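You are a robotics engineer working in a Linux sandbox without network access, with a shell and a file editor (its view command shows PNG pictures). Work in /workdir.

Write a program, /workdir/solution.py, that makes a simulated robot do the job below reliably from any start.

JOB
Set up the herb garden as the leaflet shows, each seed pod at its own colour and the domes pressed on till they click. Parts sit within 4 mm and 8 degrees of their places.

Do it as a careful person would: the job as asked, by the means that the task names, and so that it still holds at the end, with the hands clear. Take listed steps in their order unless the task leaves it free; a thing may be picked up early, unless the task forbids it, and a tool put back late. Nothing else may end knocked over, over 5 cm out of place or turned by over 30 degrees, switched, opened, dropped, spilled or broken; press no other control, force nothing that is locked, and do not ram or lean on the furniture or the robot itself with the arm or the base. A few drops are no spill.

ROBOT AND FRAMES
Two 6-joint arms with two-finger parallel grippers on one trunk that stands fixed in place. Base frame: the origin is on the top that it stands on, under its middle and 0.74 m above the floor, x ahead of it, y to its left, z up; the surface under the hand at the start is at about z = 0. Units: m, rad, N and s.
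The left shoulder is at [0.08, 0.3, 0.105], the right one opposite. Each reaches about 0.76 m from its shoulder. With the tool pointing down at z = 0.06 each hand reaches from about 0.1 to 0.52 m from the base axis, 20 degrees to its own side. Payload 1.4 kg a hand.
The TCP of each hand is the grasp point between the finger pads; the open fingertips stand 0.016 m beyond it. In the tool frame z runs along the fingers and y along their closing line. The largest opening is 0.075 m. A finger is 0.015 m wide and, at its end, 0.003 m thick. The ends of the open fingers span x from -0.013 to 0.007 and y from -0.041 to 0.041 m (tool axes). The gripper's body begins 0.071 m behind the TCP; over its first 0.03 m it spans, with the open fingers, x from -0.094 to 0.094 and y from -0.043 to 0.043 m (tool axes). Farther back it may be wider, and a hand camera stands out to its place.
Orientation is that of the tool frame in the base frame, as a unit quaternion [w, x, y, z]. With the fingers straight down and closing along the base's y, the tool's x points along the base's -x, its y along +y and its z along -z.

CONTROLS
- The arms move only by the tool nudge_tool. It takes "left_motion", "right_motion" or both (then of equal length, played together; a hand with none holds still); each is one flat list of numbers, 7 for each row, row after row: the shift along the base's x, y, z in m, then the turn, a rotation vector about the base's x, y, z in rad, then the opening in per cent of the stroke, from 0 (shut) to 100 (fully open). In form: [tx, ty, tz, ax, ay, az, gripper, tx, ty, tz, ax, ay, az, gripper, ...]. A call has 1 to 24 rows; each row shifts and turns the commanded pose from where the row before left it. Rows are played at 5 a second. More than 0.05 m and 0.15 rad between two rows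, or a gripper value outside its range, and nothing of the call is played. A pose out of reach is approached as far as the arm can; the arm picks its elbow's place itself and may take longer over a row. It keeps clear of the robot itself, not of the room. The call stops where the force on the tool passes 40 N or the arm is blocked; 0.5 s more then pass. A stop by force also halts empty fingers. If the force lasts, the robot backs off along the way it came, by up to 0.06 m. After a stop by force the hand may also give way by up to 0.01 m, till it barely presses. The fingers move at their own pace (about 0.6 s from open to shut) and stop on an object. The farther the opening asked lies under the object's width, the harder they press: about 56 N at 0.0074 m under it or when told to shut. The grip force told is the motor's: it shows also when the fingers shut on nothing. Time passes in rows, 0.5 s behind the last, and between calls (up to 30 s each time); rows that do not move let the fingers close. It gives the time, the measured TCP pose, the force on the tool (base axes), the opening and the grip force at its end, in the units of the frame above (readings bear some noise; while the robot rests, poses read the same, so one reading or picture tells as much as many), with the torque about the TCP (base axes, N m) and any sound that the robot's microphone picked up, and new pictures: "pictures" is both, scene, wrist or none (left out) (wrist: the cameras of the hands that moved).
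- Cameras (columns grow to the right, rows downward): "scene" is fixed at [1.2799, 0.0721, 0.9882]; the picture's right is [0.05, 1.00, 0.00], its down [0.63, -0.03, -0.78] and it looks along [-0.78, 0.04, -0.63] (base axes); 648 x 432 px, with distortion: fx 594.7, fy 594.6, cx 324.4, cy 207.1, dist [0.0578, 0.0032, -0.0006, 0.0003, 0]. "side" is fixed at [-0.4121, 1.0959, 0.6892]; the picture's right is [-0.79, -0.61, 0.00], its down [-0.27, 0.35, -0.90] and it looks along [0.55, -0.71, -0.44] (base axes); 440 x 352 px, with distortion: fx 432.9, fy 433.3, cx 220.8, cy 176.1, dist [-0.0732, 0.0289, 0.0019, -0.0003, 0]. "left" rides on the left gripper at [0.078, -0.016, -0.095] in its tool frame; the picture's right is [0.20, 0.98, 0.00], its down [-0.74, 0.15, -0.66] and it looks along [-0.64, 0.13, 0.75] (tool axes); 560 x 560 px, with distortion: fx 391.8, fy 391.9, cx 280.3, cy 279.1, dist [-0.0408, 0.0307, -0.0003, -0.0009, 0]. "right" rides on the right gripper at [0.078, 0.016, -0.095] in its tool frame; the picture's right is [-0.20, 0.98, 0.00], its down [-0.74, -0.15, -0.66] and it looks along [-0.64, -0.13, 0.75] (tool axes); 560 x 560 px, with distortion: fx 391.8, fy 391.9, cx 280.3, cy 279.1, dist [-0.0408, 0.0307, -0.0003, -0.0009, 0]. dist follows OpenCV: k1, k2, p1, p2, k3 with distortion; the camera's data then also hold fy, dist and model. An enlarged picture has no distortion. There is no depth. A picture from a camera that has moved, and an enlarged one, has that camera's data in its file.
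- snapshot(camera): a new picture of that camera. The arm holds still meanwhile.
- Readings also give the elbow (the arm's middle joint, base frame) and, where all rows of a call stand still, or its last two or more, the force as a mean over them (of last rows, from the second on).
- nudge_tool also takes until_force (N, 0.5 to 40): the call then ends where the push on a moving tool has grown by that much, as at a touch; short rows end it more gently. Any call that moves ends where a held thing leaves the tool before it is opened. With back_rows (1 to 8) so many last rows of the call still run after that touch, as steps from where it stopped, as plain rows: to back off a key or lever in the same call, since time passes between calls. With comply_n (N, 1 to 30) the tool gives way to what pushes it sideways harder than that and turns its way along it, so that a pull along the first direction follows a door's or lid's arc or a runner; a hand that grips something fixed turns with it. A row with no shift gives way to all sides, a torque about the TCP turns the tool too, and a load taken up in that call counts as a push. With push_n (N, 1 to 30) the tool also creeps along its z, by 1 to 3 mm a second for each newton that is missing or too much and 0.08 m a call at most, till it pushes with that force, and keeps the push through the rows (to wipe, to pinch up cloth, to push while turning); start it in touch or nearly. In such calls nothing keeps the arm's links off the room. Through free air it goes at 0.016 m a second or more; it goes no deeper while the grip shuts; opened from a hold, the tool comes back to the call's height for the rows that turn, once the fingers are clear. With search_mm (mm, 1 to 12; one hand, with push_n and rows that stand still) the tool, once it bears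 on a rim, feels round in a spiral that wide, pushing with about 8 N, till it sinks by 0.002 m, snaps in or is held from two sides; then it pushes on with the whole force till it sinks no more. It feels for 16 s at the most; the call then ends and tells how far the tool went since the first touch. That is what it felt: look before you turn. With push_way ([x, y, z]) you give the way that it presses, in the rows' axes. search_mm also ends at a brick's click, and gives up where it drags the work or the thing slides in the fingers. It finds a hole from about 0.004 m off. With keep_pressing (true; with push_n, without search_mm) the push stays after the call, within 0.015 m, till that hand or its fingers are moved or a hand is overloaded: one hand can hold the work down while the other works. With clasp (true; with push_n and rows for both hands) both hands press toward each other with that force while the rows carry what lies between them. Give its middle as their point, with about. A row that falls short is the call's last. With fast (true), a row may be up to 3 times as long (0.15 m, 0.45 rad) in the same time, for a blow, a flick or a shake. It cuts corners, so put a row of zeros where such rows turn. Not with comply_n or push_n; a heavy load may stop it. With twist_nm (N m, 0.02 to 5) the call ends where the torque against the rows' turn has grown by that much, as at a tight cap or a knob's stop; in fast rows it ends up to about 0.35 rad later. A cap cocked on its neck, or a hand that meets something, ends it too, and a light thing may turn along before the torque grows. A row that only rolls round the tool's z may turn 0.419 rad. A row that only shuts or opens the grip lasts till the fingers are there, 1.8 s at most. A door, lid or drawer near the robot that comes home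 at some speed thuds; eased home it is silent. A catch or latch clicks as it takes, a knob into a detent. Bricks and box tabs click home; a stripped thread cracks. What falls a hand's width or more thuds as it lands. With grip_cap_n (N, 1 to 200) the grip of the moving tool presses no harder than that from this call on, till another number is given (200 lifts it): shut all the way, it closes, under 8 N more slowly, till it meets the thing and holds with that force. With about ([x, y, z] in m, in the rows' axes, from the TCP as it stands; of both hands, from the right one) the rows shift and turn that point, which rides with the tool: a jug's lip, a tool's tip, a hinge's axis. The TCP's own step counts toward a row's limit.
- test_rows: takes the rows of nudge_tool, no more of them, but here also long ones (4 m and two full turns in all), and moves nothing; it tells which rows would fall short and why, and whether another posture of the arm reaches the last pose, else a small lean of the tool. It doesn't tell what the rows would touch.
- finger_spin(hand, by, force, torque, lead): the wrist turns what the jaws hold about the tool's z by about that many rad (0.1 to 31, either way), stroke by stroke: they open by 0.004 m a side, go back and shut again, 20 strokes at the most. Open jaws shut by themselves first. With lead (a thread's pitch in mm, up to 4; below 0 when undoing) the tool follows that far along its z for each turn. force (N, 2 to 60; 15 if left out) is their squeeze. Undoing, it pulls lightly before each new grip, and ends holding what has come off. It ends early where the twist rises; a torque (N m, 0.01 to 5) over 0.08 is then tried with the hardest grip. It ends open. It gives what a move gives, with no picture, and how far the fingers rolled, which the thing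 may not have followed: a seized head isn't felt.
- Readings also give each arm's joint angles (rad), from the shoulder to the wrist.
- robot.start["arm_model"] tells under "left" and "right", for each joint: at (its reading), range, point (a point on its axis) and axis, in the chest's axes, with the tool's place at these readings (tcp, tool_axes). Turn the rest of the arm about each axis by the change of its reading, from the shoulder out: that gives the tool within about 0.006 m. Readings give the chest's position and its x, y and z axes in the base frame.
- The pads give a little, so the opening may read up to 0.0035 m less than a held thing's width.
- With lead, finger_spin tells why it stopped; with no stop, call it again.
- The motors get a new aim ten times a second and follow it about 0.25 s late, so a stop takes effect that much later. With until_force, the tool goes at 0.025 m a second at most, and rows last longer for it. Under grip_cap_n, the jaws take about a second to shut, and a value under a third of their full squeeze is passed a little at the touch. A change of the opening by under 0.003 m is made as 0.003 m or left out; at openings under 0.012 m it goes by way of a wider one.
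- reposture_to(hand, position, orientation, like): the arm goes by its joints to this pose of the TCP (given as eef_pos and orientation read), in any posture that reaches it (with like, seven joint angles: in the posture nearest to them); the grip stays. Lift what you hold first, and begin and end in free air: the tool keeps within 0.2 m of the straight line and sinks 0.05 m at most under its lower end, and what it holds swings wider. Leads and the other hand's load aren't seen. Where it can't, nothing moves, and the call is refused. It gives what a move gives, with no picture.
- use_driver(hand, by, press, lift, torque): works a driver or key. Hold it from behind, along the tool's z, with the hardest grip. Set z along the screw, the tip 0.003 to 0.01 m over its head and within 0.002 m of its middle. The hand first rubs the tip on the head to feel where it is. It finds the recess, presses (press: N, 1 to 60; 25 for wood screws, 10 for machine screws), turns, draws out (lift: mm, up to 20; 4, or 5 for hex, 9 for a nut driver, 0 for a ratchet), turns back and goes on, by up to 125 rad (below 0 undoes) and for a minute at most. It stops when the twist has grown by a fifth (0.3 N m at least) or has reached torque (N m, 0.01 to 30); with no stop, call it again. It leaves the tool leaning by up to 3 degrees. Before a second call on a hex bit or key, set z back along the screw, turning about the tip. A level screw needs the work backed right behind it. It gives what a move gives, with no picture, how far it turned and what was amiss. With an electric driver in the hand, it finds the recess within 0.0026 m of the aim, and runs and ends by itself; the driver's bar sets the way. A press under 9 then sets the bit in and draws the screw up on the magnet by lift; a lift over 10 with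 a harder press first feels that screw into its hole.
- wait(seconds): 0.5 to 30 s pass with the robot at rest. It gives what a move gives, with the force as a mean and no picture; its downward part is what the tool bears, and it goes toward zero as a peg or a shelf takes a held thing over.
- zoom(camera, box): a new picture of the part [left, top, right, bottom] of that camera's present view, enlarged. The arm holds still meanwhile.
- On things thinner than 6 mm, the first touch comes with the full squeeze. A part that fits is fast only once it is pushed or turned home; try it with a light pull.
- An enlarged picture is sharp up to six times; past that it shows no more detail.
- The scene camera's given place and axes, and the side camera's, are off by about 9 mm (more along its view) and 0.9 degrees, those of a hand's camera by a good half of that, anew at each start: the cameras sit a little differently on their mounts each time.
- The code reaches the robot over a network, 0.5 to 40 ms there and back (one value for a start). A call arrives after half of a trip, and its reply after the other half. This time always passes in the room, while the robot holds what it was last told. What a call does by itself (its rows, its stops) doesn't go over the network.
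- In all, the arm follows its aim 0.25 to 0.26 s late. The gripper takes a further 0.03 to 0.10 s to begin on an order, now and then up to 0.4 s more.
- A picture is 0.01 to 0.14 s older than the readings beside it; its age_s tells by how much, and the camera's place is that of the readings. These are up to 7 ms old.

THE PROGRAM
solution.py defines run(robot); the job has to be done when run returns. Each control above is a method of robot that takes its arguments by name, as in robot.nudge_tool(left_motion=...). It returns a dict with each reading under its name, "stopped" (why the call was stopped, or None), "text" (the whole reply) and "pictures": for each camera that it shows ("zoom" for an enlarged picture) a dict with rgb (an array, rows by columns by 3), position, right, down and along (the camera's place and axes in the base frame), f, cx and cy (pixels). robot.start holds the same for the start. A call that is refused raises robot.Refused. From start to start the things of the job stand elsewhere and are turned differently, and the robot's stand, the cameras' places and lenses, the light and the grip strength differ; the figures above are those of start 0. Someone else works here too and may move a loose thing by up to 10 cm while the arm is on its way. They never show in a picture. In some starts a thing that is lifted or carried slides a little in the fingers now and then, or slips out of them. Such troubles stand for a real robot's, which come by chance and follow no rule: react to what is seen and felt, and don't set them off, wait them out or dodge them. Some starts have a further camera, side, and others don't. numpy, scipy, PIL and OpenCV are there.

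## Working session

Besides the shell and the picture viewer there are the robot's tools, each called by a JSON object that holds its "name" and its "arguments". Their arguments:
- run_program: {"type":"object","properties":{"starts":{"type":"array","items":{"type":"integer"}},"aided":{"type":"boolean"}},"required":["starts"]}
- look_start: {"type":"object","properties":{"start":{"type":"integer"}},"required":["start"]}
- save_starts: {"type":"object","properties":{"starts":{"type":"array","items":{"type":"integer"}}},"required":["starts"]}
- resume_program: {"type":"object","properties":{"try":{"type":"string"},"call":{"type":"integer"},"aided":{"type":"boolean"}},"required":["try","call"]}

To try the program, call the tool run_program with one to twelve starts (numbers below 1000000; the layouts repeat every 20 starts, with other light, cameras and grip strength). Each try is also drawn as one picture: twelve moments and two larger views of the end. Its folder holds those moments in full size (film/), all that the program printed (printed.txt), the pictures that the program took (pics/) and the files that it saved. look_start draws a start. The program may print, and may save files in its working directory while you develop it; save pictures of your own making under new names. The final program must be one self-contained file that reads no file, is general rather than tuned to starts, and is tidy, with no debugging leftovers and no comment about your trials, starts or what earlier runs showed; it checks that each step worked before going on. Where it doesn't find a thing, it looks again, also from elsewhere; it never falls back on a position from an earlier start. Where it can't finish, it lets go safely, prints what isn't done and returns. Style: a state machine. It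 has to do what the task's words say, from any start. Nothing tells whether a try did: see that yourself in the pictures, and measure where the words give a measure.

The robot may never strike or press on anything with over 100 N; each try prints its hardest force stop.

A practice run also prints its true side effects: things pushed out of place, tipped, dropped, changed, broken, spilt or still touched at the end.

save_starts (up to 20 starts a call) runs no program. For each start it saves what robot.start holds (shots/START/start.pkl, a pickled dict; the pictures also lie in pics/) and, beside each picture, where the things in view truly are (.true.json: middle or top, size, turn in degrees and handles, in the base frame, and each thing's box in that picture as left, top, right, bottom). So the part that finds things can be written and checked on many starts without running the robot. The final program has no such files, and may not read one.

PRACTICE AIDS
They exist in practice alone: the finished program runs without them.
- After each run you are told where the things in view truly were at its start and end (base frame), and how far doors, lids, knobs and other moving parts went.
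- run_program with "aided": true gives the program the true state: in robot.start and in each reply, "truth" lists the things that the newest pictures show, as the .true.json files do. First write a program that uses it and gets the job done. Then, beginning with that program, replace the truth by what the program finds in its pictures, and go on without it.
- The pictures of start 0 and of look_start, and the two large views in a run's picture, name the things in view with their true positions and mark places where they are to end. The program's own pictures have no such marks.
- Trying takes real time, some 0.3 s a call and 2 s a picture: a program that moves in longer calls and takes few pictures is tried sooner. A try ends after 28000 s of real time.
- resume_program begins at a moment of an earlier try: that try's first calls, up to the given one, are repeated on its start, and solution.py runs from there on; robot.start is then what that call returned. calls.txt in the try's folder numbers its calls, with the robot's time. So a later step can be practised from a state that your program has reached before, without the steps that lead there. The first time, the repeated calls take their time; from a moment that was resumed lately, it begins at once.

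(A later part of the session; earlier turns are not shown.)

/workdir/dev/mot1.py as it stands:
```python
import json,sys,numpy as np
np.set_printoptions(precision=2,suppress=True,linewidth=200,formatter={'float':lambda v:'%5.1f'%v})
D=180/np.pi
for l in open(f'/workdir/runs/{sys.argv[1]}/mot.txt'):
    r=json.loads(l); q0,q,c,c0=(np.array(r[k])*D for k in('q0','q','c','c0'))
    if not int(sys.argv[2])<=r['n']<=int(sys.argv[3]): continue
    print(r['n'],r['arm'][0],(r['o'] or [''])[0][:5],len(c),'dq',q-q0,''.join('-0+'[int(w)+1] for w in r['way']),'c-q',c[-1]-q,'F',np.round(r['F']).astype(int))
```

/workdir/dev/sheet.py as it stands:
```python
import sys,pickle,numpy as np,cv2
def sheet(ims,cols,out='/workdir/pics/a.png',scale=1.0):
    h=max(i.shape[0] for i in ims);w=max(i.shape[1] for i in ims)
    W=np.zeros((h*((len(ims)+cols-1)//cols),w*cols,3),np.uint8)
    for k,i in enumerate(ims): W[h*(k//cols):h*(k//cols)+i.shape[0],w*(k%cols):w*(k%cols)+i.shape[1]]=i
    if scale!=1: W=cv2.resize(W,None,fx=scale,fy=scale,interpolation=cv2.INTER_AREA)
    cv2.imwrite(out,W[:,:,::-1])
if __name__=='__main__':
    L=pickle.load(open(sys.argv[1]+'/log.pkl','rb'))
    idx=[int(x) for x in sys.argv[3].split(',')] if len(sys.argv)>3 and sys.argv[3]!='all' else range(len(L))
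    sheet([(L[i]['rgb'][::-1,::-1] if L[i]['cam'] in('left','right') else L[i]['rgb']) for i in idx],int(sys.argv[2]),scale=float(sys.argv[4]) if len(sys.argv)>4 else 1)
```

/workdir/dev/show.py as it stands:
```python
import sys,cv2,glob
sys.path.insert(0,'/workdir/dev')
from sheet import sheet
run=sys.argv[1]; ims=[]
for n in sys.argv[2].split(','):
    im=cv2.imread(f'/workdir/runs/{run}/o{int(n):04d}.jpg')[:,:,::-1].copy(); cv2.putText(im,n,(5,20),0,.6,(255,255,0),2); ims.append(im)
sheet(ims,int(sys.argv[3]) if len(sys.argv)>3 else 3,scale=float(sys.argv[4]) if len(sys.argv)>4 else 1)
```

View /workdir/pics/a.png

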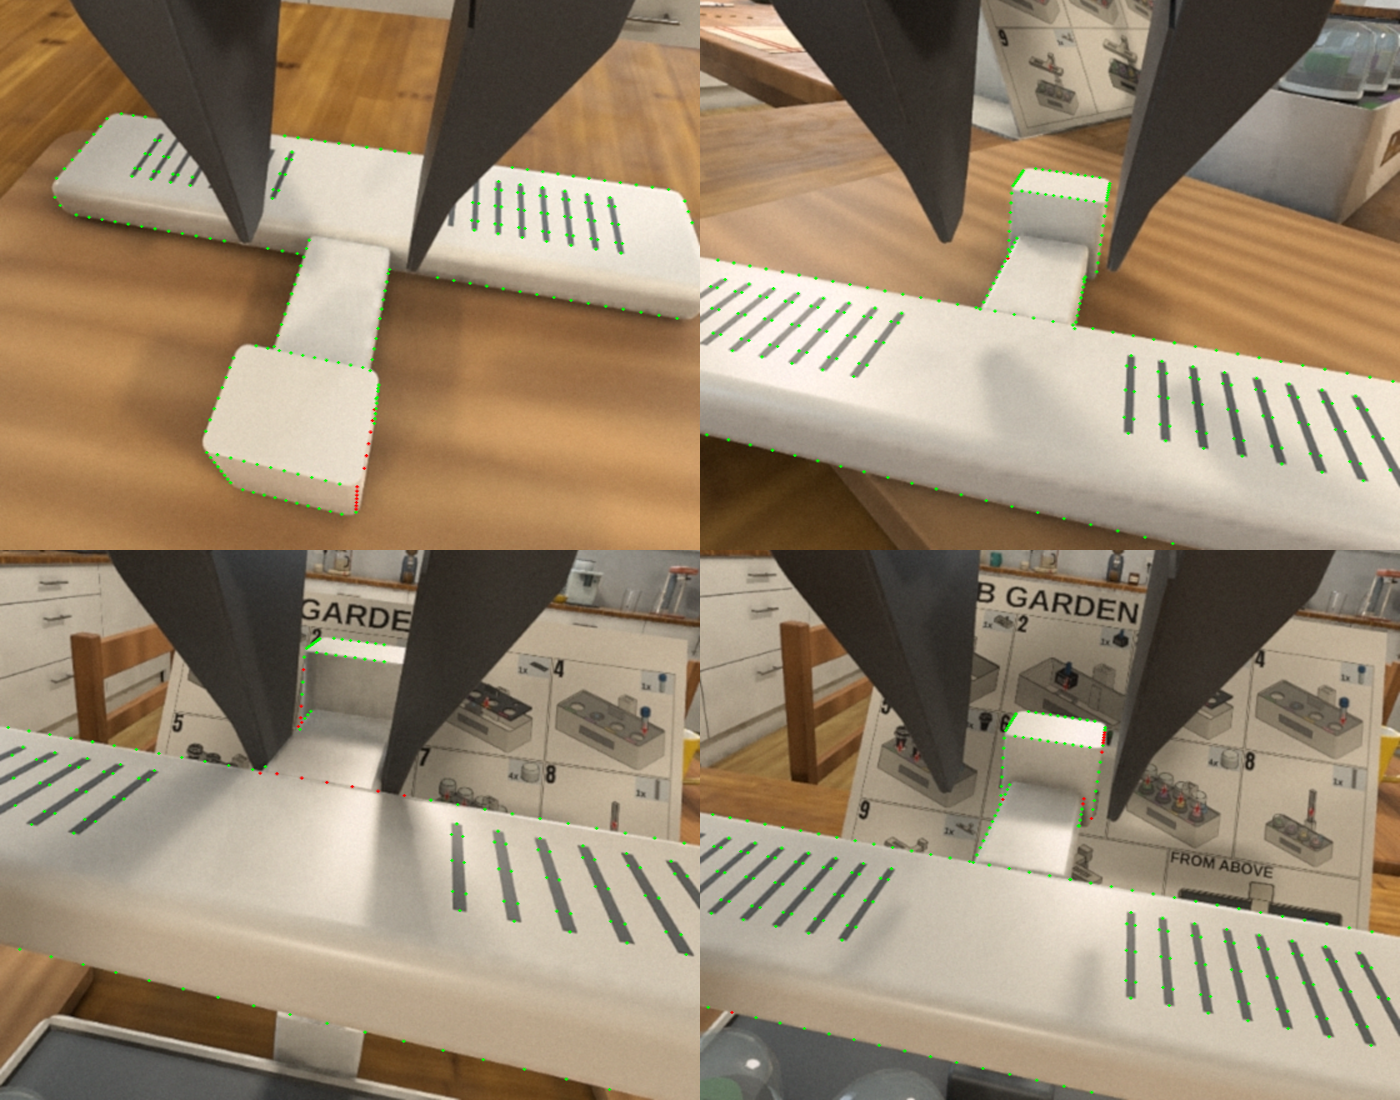

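```bash
cd /workdir; python dev/show.py 025_start16 306,309,312,322,328,336 3 0.7; python dev/mot1.py 025_start16 310 324 | cut -c1-220 | head -30
```

```text
310 r  15 dq [-36.8  39.9 -14.9   6.2 -48.3 -42.7] -+-+-- c-q [  0.1   1.1  -1.0   0.5  -0.2  -0.4] F [-4  3 -2]
311 r  8 dq [  2.8  14.5  -2.6  -4.3   3.3   5.2] +++-++ c-q [  0.2   1.8   1.9  -2.4   1.2  -0.4] F [ 4 -4  9]
313 r  7 dq [ -0.0  -1.0   1.5  -1.7  -0.1  -0.5] +-+--+ c-q [  0.2   0.8   0.8  -0.7   0.3   0.2] F [ 5 -4  8]
314 r  7 dq [ -0.0   0.1   0.1  -0.0  -0.1  -0.3] +-+--+ c-q [  0.3   0.7   0.7  -0.7   0.4   0.5] F [-1 -1 12]
315 r  7 dq [ -0.1   0.1  -0.1   0.0  -0.0   0.1] +-+--+ c-q [  0.3   0.6   0.8  -0.8   0.4   0.4] F [ 3 -2 17]
316 r  7 dq [ -0.0   0.8  -1.2   1.4   0.0   0.2] +-+--+ c-q [  0.4  -0.3   2.0  -2.1   0.4   0.2] F [ 0 -3 19]
318 r  7 dq [ -0.0  -0.2   0.6  -0.4   0.1  -0.1] +-+--+ c-q [  0.3   0.0   1.4  -1.7   0.4   0.2] F [ 2 -3 24]
319 r  7 dq [ -0.0  -0.1   0.4  -0.2   0.2  -0.2] +-+--+ c-q [  0.3   0.2   1.0  -1.5   0.2   0.4] F [ 0 -2 25]
320 r  7 dq [  0.0   0.6  -0.7   0.7   0.1   0.4] +-+--+ c-q [  0.3  -0.5   1.6  -2.1   0.1  -0.0] F [ 0 -2 28]
321 r  7 dq [ -0.0   0.3   0.3  -0.4   0.1   0.0] +-+--+ c-q [  0.3  -0.8   1.4  -1.7   0.0  -0.0] F [ 0 -1 30]
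323 r  9 dq [ -1.3   5.6  -7.7  12.3  -4.3  -1.6] 000000 c-q [  0.8   3.8  -0.4  -2.9   1.2  -6.5] F [ 3 -1  1]
324 r  11 dq [  0.0   0.0  -0.0  -1.3   0.2  -0.1] --+--- c-q [ -6.9 -30.3  21.2  -5.5 -11.1 -17.3] F [ 1 -1  2]
```

View /workdir/pics/a.png

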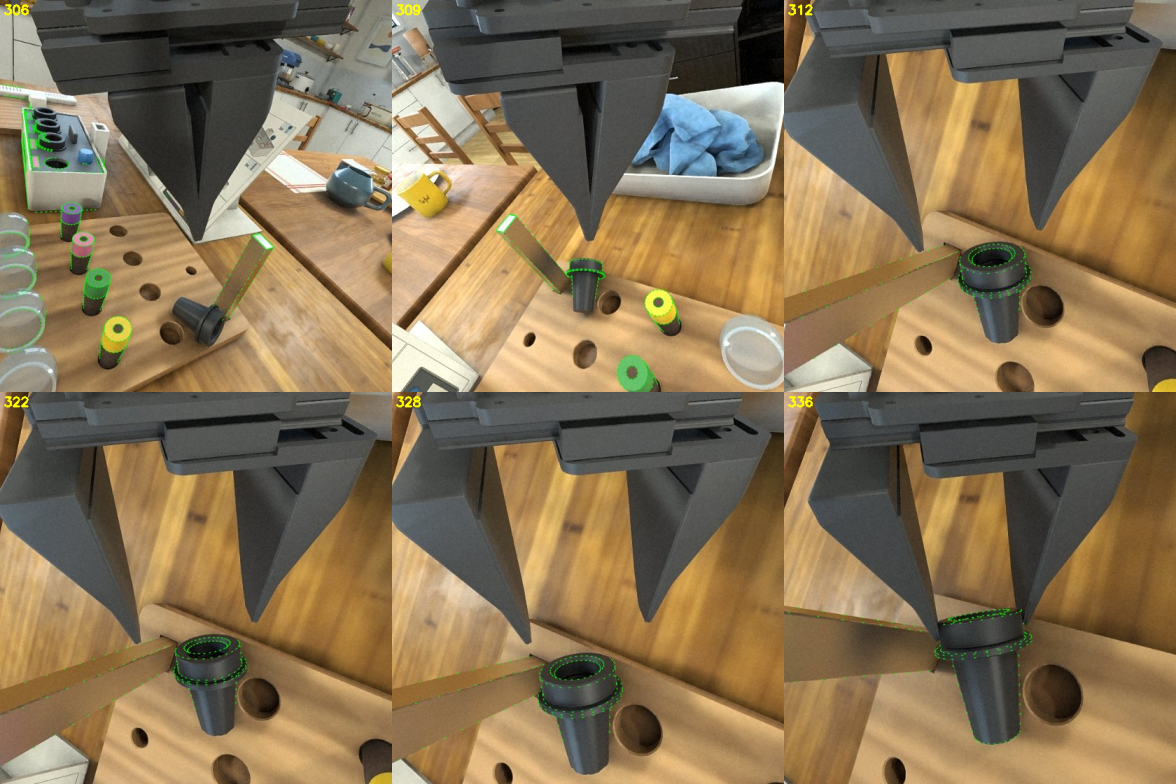

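```bash
cd /workdir && wc -l src/*.py && cat src/a_geometry.py src/b_shapes.py
```

```text
   165 src/a_geometry.py
   339 src/b_shapes.py
   163 src/c_filter.py
   378 src/d_vision.py
   279 src/e_arm.py
   158 src/f_plan.py
   246 src/g_world.py
   427 src/h_job.py
  2155 total
"""Sets up the herb garden as its leaflet shows.

The parts are found and followed by fitting their outlines to the pictures. A Kalman filter keeps
their poses together with the errors of the arms and cameras. A state machine (Job) takes the parts
in the leaflet's order, checks every step in the pictures, and repeats or looks again where needed.
"""
import contextlib
import copy
import functools
import itertools
import math
from dataclasses import dataclass
from enum import Enum, auto

import cv2
import numpy as np
from scipy.optimize import linear_sum_assignment
from scipy.spatial import ConvexHull
from scipy.spatial.transform import Rotation

MM = 0.001
DEG = np.pi / 180
X, Y, Z = np.eye(3)


# ----------------------------------------------------------------------------------------------
# Poses: 4x4 matrices. Twists: a shift and a rotation vector.

def unit(v):
    v = np.asarray(v, float)
    return v / np.maximum(np.linalg.norm(v, axis=-1, keepdims=True), 1e-12)


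def skew(v):
    return np.array([[0, -v[2], v[1]], [v[2], 0, -v[0]], [-v[1], v[0], 0]])


def rot(axis, angle):
    k = skew(axis)
    return np.eye(3) + np.sin(angle) * k + (1 - np.cos(angle)) * k @ k


def rotvec(rotation):
    return Rotation.from_matrix(rotation).as_rotvec()


def pose(position=(0, 0, 0), rotation=np.eye(3)):
    result = np.eye(4)
    result[:3, :3], result[:3, 3] = rotation, position
    return result


def inverse(t):
    return pose(-t[:3, :3].T @ t[:3, 3], t[:3, :3].T)


def apply(t, points):
    return np.asarray(points) @ t[:3, :3].T + t[:3, 3]


def raised(t, height):
    return pose(height * Z) @ t


def heading(t):
    return np.arctan2(t[1, 0] - t[0, 1], t[0, 0] + t[1, 1])


def lean(t):
    return np.arccos(np.clip(t[2, 2], -1, 1))


def screw(turn):
    angle, k = max(np.linalg.norm(turn), 1e-4), skew(turn)
    return np.eye(3) + (1 - np.cos(angle)) / angle ** 2 * k + (angle - np.sin(angle)) / angle ** 3 * k @ k


def exp(twist):
    return pose(screw(twist[3:]) @ twist[:3], Rotation.from_rotvec(twist[3:]).as_matrix())


def log(t):
    turn = rotvec(t[:3, :3])
    return np.r_[np.linalg.solve(screw(turn), t[:3, 3]), turn]


def adjoint(t):
    result = np.zeros((6, 6))
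    result[:3, :3] = result[3:, 3:] = t[:3, :3]
    result[:3, 3:] = skew(t[:3, 3]) @ t[:3, :3]
    return result


def spread(shift_mm, turn_deg):
    """Standard deviations of a twist."""
    return np.r_[np.broadcast_to(shift_mm, 3) * MM, np.broadcast_to(turn_deg, 3) * DEG]


# ----------------------------------------------------------------------------------------------
# Kinematics of an arm, in the frame of its own foot. side is +1 for the left arm, -1 for the right.

SIDES = {"left": 1, "right": -1}
SHOULDER = np.array([0.02, 0, 0.105])
UPPER_ARM, FOREARM, WRIST = 0.264, np.array([0.245, 0, 0.06]), 0.074
TOOL = np.array([0.044, 0, 0.1663])
DOWN = np.diag([-1.0, 1, -1])
JOINTS_LOW = np.array([-2.583, -1.536, 0.49, -1.536, 0.035, -2.059])
JOINTS_HIGH = np.array([3.019, 2.059, 2.52, 1.536, 3.107, 2.059])


def foot(side):
    return pose((0.06, 0.3 * side, 0))


def forward(side, q):
    """The tool's pose, a point on each joint's axis, and the axes."""
    swing = rot(Z, -side * q[0])
    shoulder = swing @ SHOULDER
    elbow = shoulder + swing @ rot(Y, q[1]) @ Z * UPPER_ARM
    wrist = elbow + swing @ rot(Y, q[1] + q[2] - np.pi / 2) @ FOREARM
    pitch = swing @ rot(Y, q[1] + q[2] + q[3] - np.pi)
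    knuckle = wrist - pitch @ Z * WRIST
    tool = pitch @ rot(X, side * (q[4] - np.pi / 2)) @ rot(Z, side * q[5]) @ DOWN
    points = np.array([np.zeros(3), shoulder, elbow, wrist, knuckle, knuckle])
    axes = np.array([-side * Z, swing @ Y, swing @ Y, swing @ Y, side * pitch @ X, -side * tool @ Z])
    return pose(knuckle + tool @ TOOL, tool), points, axes


def joint_twists(side, q):
    _, points, axes = forward(side, q)
    return np.hstack([np.cross(points, axes), axes]).T


def tool_slopes(side, q):
    """How the tool's position changes with each joint."""
    return (adjoint(pose(-forward(side, q)[0][:3, 3])) @ joint_twists(side, q))[:3]


def backward(side, tool):
    """The joint angles for a pose of the tool, or None if it is too far."""
    knuckle = tool[:3, 3] - tool[:3, :3] @ TOOL
    swing = np.arctan2(knuckle[1], knuckle[0])
    m = rot(Z, -swing) @ tool[:3, :3] @ DOWN
    pitch = np.arctan2(m[0, 2], m[2, 2])
    out = np.hypot(*knuckle[:2]) - SHOULDER[0] + WRIST * np.sin(pitch)
    up = knuckle[2] - SHOULDER[2] + WRIST * np.cos(pitch)
    a, b, d = UPPER_ARM, np.linalg.norm(FOREARM), np.hypot(out, up)
    if not 0.05 < d < a + b:
        return None
    shoulder = np.arctan2(out, up) - np.arccos((a * a + d * d - b * b) / (2 * a * d))
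    elbow = np.pi - np.arccos((a * a + b * b - d * d) / (2 * a * b)) + np.arctan2(FOREARM[2], FOREARM[0])
    return np.array([-side * swing, shoulder, elbow, pitch + np.pi - shoulder - elbow,
                     np.pi / 2 - side * np.arcsin(m[1, 2]), side * np.arctan2(m[1, 0], m[1, 1])])


def margin(q):
    """How far the joints stay from their limits."""
    return -1.0 if q is None else min((q - JOINTS_LOW).min(), (JOINTS_HIGH - q).min())


def pointing(azimuth, tilt):
    """The tool's rotation with the fingers tilted from straight down toward an azimuth."""
    return rot(Z, azimuth) @ rot(Y, -tilt) @ DOWN


# ----------------------------------------------------------------------------------------------
# Shapes, in millimetres: x runs from front to back, y along the garden, z up from the underside.

POD_COLOURS = ("green", "purple", "yellow", "pink")
POT_HOLES = [(-16, y) for y in (96, 32, -32, -96)]
GAUGE_HOLE, CRADLE, SOCKET = (31, -85), (28.5, 64.2), (71.6, 0)
LABEL_X = -46.6
TRAY_DEPTH = 12 * MM


class Shape:
    """The edges that pictures show of a thing, spots of known colour, and convex solids."""

    def __init__(self, clear=False):
        self.clear = clear
        self.edges = np.zeros((0, 15))    # centre, tangent, both faces' normals, rounding, two weights
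        self.flanks = np.zeros((0, 8))    # axis x, y, radius, z, normal r, z, side, weight
        self.spots = np.zeros((0, 6))     # point, normal
        self.colours = []
        self.solids = []                  # each a list of planes

    def edge(self, points, tangents, a, b, rounding, weight, crease):
        """weight counts where the edge is an outline, crease times as much where both faces show."""
        count = len(points)
        tangents, a, b = (np.broadcast_to(v, (count, 3)) for v in (tangents, a, b))
        centres = points - rounding * (a + b) / (1 + a[0] @ b[0])
        extras = np.tile([rounding * MM, weight, weight * crease], (count, 1))
        self.edges = np.vstack([self.edges, np.hstack([centres * MM, tangents, a, b, extras])])

    def line(self, p, q, count, a=Z, b=None, rounding=0.0, weight=1.0, crease=1.0):
        p, q = np.array(p, float), np.array(q, float)
        points = p + (q - p) * (np.arange(count)[:, None] + 0.5) / count
        self.edge(points, unit(q - p), unit(a), unit(a if b is None else b), rounding, weight, crease)

    def frame(self, corners, counts, normal=Z, weight=1.0):
        for p, q, count in zip(corners, corners[1:] + corners[:1], counts * 2):
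            self.line(p, q, count, normal, weight=weight)

    def rectangle(self, at, half, z, counts, weight=1.0):
        signs = ((1, 1), (-1, 1), (-1, -1), (1, -1))
        self.frame([(at[0] + i * half[0], at[1] + j * half[1], z) for i, j in signs], counts, Z, weight)

    def ring(self, radius, z, count, at=(0, 0), a=(0, 1), b=None, weight=1.0, crease=1.0):
        """a and b are the faces' normals as (outward, upward)."""
        angles = np.arange(count) * 2 * np.pi / count
        out = np.column_stack([np.cos(angles), np.sin(angles), np.zeros(count)])
        a, b = (out * n[0] + Z * n[1] for n in (unit(a), unit(a if b is None else b)))
        self.edge(out * radius + [*at, z], np.cross(Z, out), a, b, 0.0, weight, crease)

    def spot(self, colour, points, normal=Z):
        points = np.array(points, float)
        self.spots = np.vstack([self.spots, np.hstack([points * MM, np.broadcast_to(normal, points.shape)])])
        self.colours += [colour] * len(points)

    def band(self, colour, radius, z, at=(0, 0), on_top=False):
        out = np.array([rot(Z, k * np.pi / 3) @ X for k in range(6)])
        self.spot(colour, out * radius + [*at, z], Z if on_top else out)

    def solid(self, points):
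        planes = ConvexHull(np.array(points, float) * MM).equations
        self.solids.append(np.unique(planes.round(7), axis=0))

    def block(self, low, high):
        self.solid(list(itertools.product(*zip(low, high))))

    def cone(self, r0, z0, r1, z1, at=(0, 0)):
        self.solid([rot(Z, k * np.pi / 6) @ X * r + [*at, z] for k in range(12) for r, z in ((r0, z0), (r1, z1))])

    def box(self, low, high, counts, rounding=0.0, corner=None, crease=0.5, foot=True):
        """The edges of a box; corner is the rounding of the upright ones."""
        ends, corner = np.array([low, high], float), rounding if corner is None else corner
        for i, u, v in itertools.product(range(3), (0, 1), (0, 1)):
            j, k = (i + 1) % 3, (i + 2) % 3
            p, inset = np.zeros(3), rounding if i == 2 else corner
            p[i], p[j], p[k] = ends[0, i] + inset, ends[u, j], ends[v, k]
            q = p.copy()
            q[i] = ends[1, i] - inset
            if counts[i] and (i == 2 or foot or p[2] > low[2]):
                self.line(p, q, counts[i], np.eye(3)[j] * (2 * u - 1), np.eye(3)[k] * (2 * v - 1),
                          corner if i == 2 else rounding, crease=crease)

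    def lathe(self, profile, count, at=(0, 0)):
        """A round thing from rows of radius, height and the weight of the ring there."""
        profile = np.array(profile, float)
        steps = np.diff(profile[:, :2], axis=0)
        normals = unit(steps[:, ::-1] * [1, -1])
        for (r, z, weight), a, b in zip(profile[1:-1], normals, normals[1:]):
            if weight:
                self.ring(r, z, count, at, a, b, weight)
        for start, step, normal in zip(profile, steps, normals):
            samples = round(np.linalg.norm(step) / 5) if normal[0] > 0.2 else 0
            for k, side in itertools.product(range(samples), (1, -1)):
                place = np.r_[at, start[:2] + step * (k + 0.5) / samples] * MM
                self.flanks = np.vstack([self.flanks, [*place, *normal, side, 1.0]])

    def outline(self, eye):
        """Points, tangents and weights of the edges as seen from an eye, or from each of many."""
        eye = eye[..., None, :]
        centre, tangent, a, b = (self.edges[:, k:k + 3] for k in (0, 3, 6, 9))
        sight, between = unit(eye - centre), unit(a + b)
        sees_a, sees_b = (sight * a).sum(-1) > 0.03, (sight * b).sum(-1) > 0.03
        grazing = unit(np.cross(tangent, sight))
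        grazing *= np.sign((grazing * between).sum(-1, keepdims=True))
        points = centre + self.edges[:, 12:13] * np.where((sees_a & sees_b)[..., None], between, grazing)
        weights = np.where(sees_a & sees_b, self.edges[:, 14], (sees_a | sees_b) * self.edges[:, 13])
        x, y, r, z, out, up, side, weight = self.flanks.T
        dx, dy = eye[..., 0] - x, eye[..., 1] - y
        cosine = (r - up * (eye[..., 2] - z) / out) / np.maximum(np.hypot(dx, dy), 1e-9)
        angle = np.arctan2(dy, dx) + side * np.arccos(np.clip(cosine, -1, 1))
        c, s, zero = np.cos(angle), np.sin(angle), 0 * angle
        return (np.concatenate([points, np.stack([x + r * c, y + r * s, z + zero], -1)], -2),
                np.concatenate([tangent + 0 * points, np.stack([-up * c, -up * s, out + zero], -1)], -2),
                np.concatenate([weights, weight * (np.abs(cosine) < 1)], -1))

    def facing(self, eye):
        return (unit(eye[..., None, :] - self.spots[:, :3]) * self.spots[:, 3:]).sum(-1) > 0.3

    def thinned(self, count):
        """The same shape with about so many of its edge points."""
        every = max(1, round((len(self.edges) + len(self.flanks)) / count))
        result = copy.copy(self)
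        result.edges, result.flanks = self.edges[::every], self.flanks[::1 if every < 3 else 3]
        return result

    def points(self):
        return self.outline(X + Y)[0]

    def extent(self):
        """The middle of the shape and the radius that holds it."""
        points = self.points()
        middle = (points.min(0) + points.max(0)) / 2
        return middle, np.linalg.norm(points - middle, axis=1).max()


def tank_shape():
    s = Shape()
    w, length, rim = 57.5, 133.2, 76
    s.box((-w, -length, 0), (w, length, rim), (14, 30, 8), corner=7, crease=0)
    for g in (1, -1):
        s.block((g * w, -length + 3, 0), (g * (w - 3), length - 3, rim))
        s.block((-w + 3, g * length, 0), (w - 3, g * (length - 3), rim))
        s.line((g * (w - 2.9), 8 - length, rim), (g * (w - 2.9), length - 8, rim), 20, Z, -g * X, crease=0)
        s.line((8 - w, g * (length - 2.9), rim), (w - 8, g * (length - 2.9), rim), 10, Z, -g * Y, crease=0)
        s.spot("white", [(g * w, y, z) for y in (-110, 110) for z in (20, 58)], g * X)
        s.spot("white", [(x, g * length, z) for x in (-35, 35) for z in (20, 58)], g * Y)
        s.spot("white", [(g * (w - 3), y, 60) for y in (-110, 110)], -g * X)
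        s.spot("not white", [(g * (w + 22), y, 0) for y in (-110, -60, 60, 110)], unit(g * X + 0.4 * Z))
        s.spot("not white", [(x, g * (length + 22), 0) for x in (-35, 35)], unit(g * Y + 0.4 * Z))
    low, high = (SOCKET[0] - 14.1, -20.2, 0), (SOCKET[0] + 14.1, 20.2, 105)
    s.box(low, high, (6, 8, 14), 1, 3, crease=0.2)
    s.block(low, high)
    s.rectangle(SOCKET, (8.7, 13.7), 105, (5, 7))
    s.spot("white", [(high[0], 0, z) for z in (30, 60, 90)], X)
    s.spot("white", [(low[0], y, 92) for y in (-10, 10)], -X)
    s.frame([(-w, 54.8, 27.5), (-w, -54.8, 27.5), (-w, -54.8, 50.9), (-w, 54.8, 50.9)], (14, 4), -X)
    s.spot("black", [(-w, y, 44) for y in (-48, -17, 17, 48)], -X)
    s.rectangle(CRADLE, (19, 25), 15, (6, 8), 0.4)
    return s


def deck_shape():
    s = Shape()
    s.box((-53, -128.5, 0), (53, 128.5, 5), (12, 26, 0), corner=2)
    s.block((-53, -128.5, 0), (53, 128.5, 5))
    for x, y in POT_HOLES:
        s.ring(17.7, 5, 20, (x, y))
        s.rectangle((LABEL_X, y), (4.8, 18.2), 5, (2, 6))
        s.spot("label", [(LABEL_X, y + d, 5) for d in (-10, 0, 10)])
        s.spot("slate", [(44, y, 5), (10, y + 16, 5)])
    s.ring(8.1, 5, 12, GAUGE_HOLE)
    s.box((18.1, -21.6, 5), (27.9, 21.6, 28), (1, 6, 4), 2, crease=0.3, foot=False)
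    s.block((18.1, -21.6, 5), (27.9, 21.6, 28))
    return s


def lamp_shape():
    s = Shape()
    for low, high, counts, rounding, crease in (((-13.1, -18.2, 0), (13.1, 18.2, 34), (6, 8, 6), 1, 0.3),
                                                ((-67, -14.4, 0), (-13, 14.4, 16), (10, 0, 0), 2, 0.2),
                                                ((-112, -118, 0), (-66, 118, 16), (8, 32, 2), 3, 0)):
        s.box(low, high, counts, rounding, 3, crease)
        s.block(low, high)
    s.spot("white", [(x, y, 16) for x in (-106, -72) for y in (-108, -65, -20, 20, 65, 108)])
    s.spot("white", [(-55, 0, 16), (-40, 0, 16), (-25, 0, 16), (0, 10, 34), (0, -10, 34)])
    s.spot("not white", [(x, y, 0) for x in (-140, -38) for y in (-100, -50, 50, 100)])
    return s


def pump_shape():
    s = Shape()
    s.box((-15, -20, 0), (15, 20, 27.5), (7, 9, 6), 1)
    s.block((-15, -20, 0), (15, 20, 27.5))
    s.lathe([(0, 27.5, 0), (5.9, 27.5, 1), (5.9, 54, 1), (0, 54, 0)], 12)
    s.cone(5.9, 27.5, 5.9, 54)
    s.band("blue", 5.9, 44)
    s.band("blue", 2.5, 54, on_top=True)
    s.spot("black", [(x, y, 27.5) for x in (-10, 10) for y in (-15, 15)])
    for g in (1, -1):
        s.spot("black", [(g * 15, y, 6) for y in (-14, 14)], g * X)
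        s.spot("black", [(x, g * 20, 12) for x in (-9, 9)], g * Y)
    return s


def gauge_shape():
    s = Shape()
    s.lathe([(0, 0, 0), (7.8, 0, 1), (7.8, 50.2, 0), (12.4, 50.2, 1), (12.4, 65.9, 0), (10.2, 69, 1), (0, 69, 0)], 20)
    s.cone(7.8, 0, 7.8, 50.2)
    s.cone(12.4, 50.2, 12.4, 67)
    s.band("blue", 12.4, 58)
    s.band("blue", 7, 69, on_top=True)
    return s


def pot_shape():
    s = Shape()
    s.lathe([(0, 0, 0), (11.7, 0, 1), (17.2, 42.5, 0), (23.8, 42.5, 1), (23.8, 44, 0.5), (21, 44, 0.4),
             (21, 57.1, 0.6), (20.1, 58, 0), (15, 58, 0.5), (12.9, 56, 0.7), (12.9, 50, 0)], 28)
    s.cone(11.7, 0, 17.2, 42.5)
    s.cone(23.8, 42.2, 23.8, 44)
    s.cone(21, 44, 21, 56)
    s.band("black", 18, 58, on_top=True)
    s.band("black", 21, 51)
    return s


def pod_shape(colour):
    s = Shape()
    s.lathe([(0, 0, 0), (8.5, 0, 1), (12.6, 45.5, 1), (12.6, 64, 1), (0, 64, 0)], 22)
    s.ring(4.5, 64, 10)
    s.cone(8.5, 0, 12.6, 45.5)
    s.cone(12.6, 45.5, 12.6, 64)
    s.band(colour, 12.6, 57)
    s.band(colour, 8.5, 64, on_top=True)
    return s


def dome_shape():
    s = Shape(clear=True)
    s.lathe([(0, 0, 0), (24, 0, 1), (24, 26.9, 0), (20.8, 37, 0), (12.3, 41, 0), (0, 42, 0)], 32)
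    s.ring(20.9, 1.6, 32, a=(0, 1), b=(-1, 0))
    s.cone(24, 0, 24, 27)
    s.cone(24, 27, 17, 41)
    return s


def post_shape():
    s = Shape()
    s.box((-7, -12, 0), (7, 12, 145), (6, 10, 14), 1, crease=0.8)
    s.block((-7, -12, 0), (7, 12, 145))
    return s


def gripper_shape(width):
    """The fingers as their own camera sees them, and the solids of the hand, in tool axes."""
    s = Shape()
    for g in (1, -1):
        def at(x, y, z):
            return np.array([x, g * (width / MM / 2 + y), z])
        tip, tip_out, knee = at(5.95, 0, 16.9), at(5.95, 3.25, 16.9), at(-7.4, 0, 14.3)
        far, near, bend, root = at(-72, 3.3, -60), at(7.2, 2.3, -40), at(6.85, 7.5, -11.4), at(7, 22.9, -48.9)
        s.line(knee, far, 24, -g * Y, (-0.8, 0, 0.6))
        s.line(tip, near, 16, -g * Y, (1, 0, 0.1), crease=0.3)
        s.line(tip_out, bend, 10, (1, 0, 0.1))
        s.line(bend, root, 20, (1, 0, 0.1))
        s.line(tip, tip_out, 3, (1, 0, 0.1), weight=2)
        s.line(tip + (knee - tip) * 0.4, knee, 5, -g * Y, (-0.6, 0, 0.8))
        s.solid([tip, tip_out, knee, knee + g * 3 * Y, bend, at(7, 0, -11), at(-30, 1, -11), at(-30, 7.5, -11)])
        s.solid([bend, at(7, 0, -11), at(-30, 1, -11), at(-30, 7.5, -11), far, root, at(7, 2, -60), at(-72, 30, -60)])
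    s.block((-90, -width / MM / 2 - 40, -90), (14, width / MM / 2 + 40, -50))
    s.block((-85, -40, -260), (-5, 40, -90))
    return s


@dataclass
class Grip:
    point: tuple                                  # of the part: between the pads, level with the fingertips
    width: float
    azimuths: tuple = tuple(range(0, 360, 15))    # in the part's frame, toward which the fingers may tilt


@dataclass
class Kind:
    """What there is to know about a kind of part, in millimetres, degrees and newtons."""
    shape: Shape
    convincing: float         # the share of its outline that a good fit bears out, at the least
    grips: tuple = ()
    squeeze: float = 0.0
    depth: float = 0.0        # how far it sinks into its seat
    hover: float = 0.0        # how high over its seat it arrives
    push: float = 0.0
    top: tuple = ()           # where a fingertip may press it home
    tumbles: tuple = ()       # rotation vectors of the attitudes in which it may lie after a fall
    headings: float = 0.0     # the turn after which it looks the same again; 0 for a round thing
    reversible: bool = False
    snug: bool = False        # whether it tends to catch on the rim of its seat
    clicks: bool = False
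    count: int = 1
    large: bool = False
    flat: bool = False        # whether it waits on a flat top rather than in a hole

    def turnable(self, turn):
        """Whether it fits its seat just as well when turned by this much."""
        return not self.headings or turn == 0 or (self.reversible and abs(np.sin(turn)) < 0.01)

    def doubt(self, held, on_table):
        """How far it may have slid or been shifted and still be followed."""
        if self.large:
            return spread((5, 5, 3 if held else 1), (0.3, 0.3, 3) if on_table else 3)
        return spread((4, 4, 4 if held else 1.5), (5, 5, 5 if self.headings else 0.1))

    def rests(self):
        """Its poses when it has tumbled, with its middle over the origin of a level top."""
        turned = [exp(np.r_[0, 0, 0, tumble] * DEG) @ pose(-self.shape.extent()[0]) for tumble in self.tumbles]
        return [raised(turn, -apply(turn, self.shape.points())[:, 2].min()) for turn in turned]


KINDS = {
    **{colour + " pod": Kind(pod_shape(colour), 0.55, (Grip((0, 0, 56), 25.2),), squeeze=7, depth=48, hover=65, push=4,
                             top=(0, 0, 64), tumbles=((0, 85, 0),)) for colour in POD_COLOURS},
    "gauge": Kind(gauge_shape(), 0.5, (Grip((0, 0, 55), 24.8),), squeeze=10, depth=50.2, hover=68, push=6,
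                  top=(0, 0, 69), tumbles=((0, 85, 0),)),
    "pump": Kind(pump_shape(), 0.5, (Grip((0, 0, 36), 11.8),), squeeze=20, depth=8.5, hover=85, push=8,
                 top=(0, 0, 54), tumbles=((0, 90, 0), (90, 0, 0)), headings=np.pi, flat=True),
    "pot": Kind(pot_shape(), 0.42, (Grip((0, 0, 48.5), 42),), squeeze=7, depth=42.5, hover=60, push=4,
                top=(-18, 0, 58), tumbles=((0, 74, 0), (0, 180, 0)), count=4),
    "tank": Kind(tank_shape(), 0.5, headings=2 * np.pi, large=True, flat=True),
    "deck": Kind(deck_shape(), 0.5, (Grip((23, 0, 9.5), 9.8, (90, 270)),), squeeze=40, depth=9, hover=48, push=8,
                 top=(5, 0, 5), headings=2 * np.pi, large=True, flat=True),
    "lamp": Kind(lamp_shape(), 0.5, (Grip((-45, 0, 3.5), 28.8, (0, 180)),), squeeze=40, depth=15, hover=35, push=10,
                 top=(0, 0, 34), headings=2 * np.pi, large=True, flat=True),
    "dome": Kind(dome_shape(), 0.62, (Grip((0, 0, 9), 48),), squeeze=10, depth=12, hover=40, push=5,
                 top=(0, 0, 42), tumbles=((0, 180, 0), (0, 90, 0)), snug=True, clicks=True, count=4, flat=True),
    "post": Kind(post_shape(), 0.5, tuple(Grip((0, 0, height), width, azimuths) for height in (58, 77)
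                                          for width, azimuths in ((24, (0, 180)), (14, (90, 270)))),
                 squeeze=25, depth=40, hover=58, push=10, top=(0, 0, 145), tumbles=((0, 90, 0), (90, 0, 0)),
                 headings=np.pi, reversible=True),
}
```

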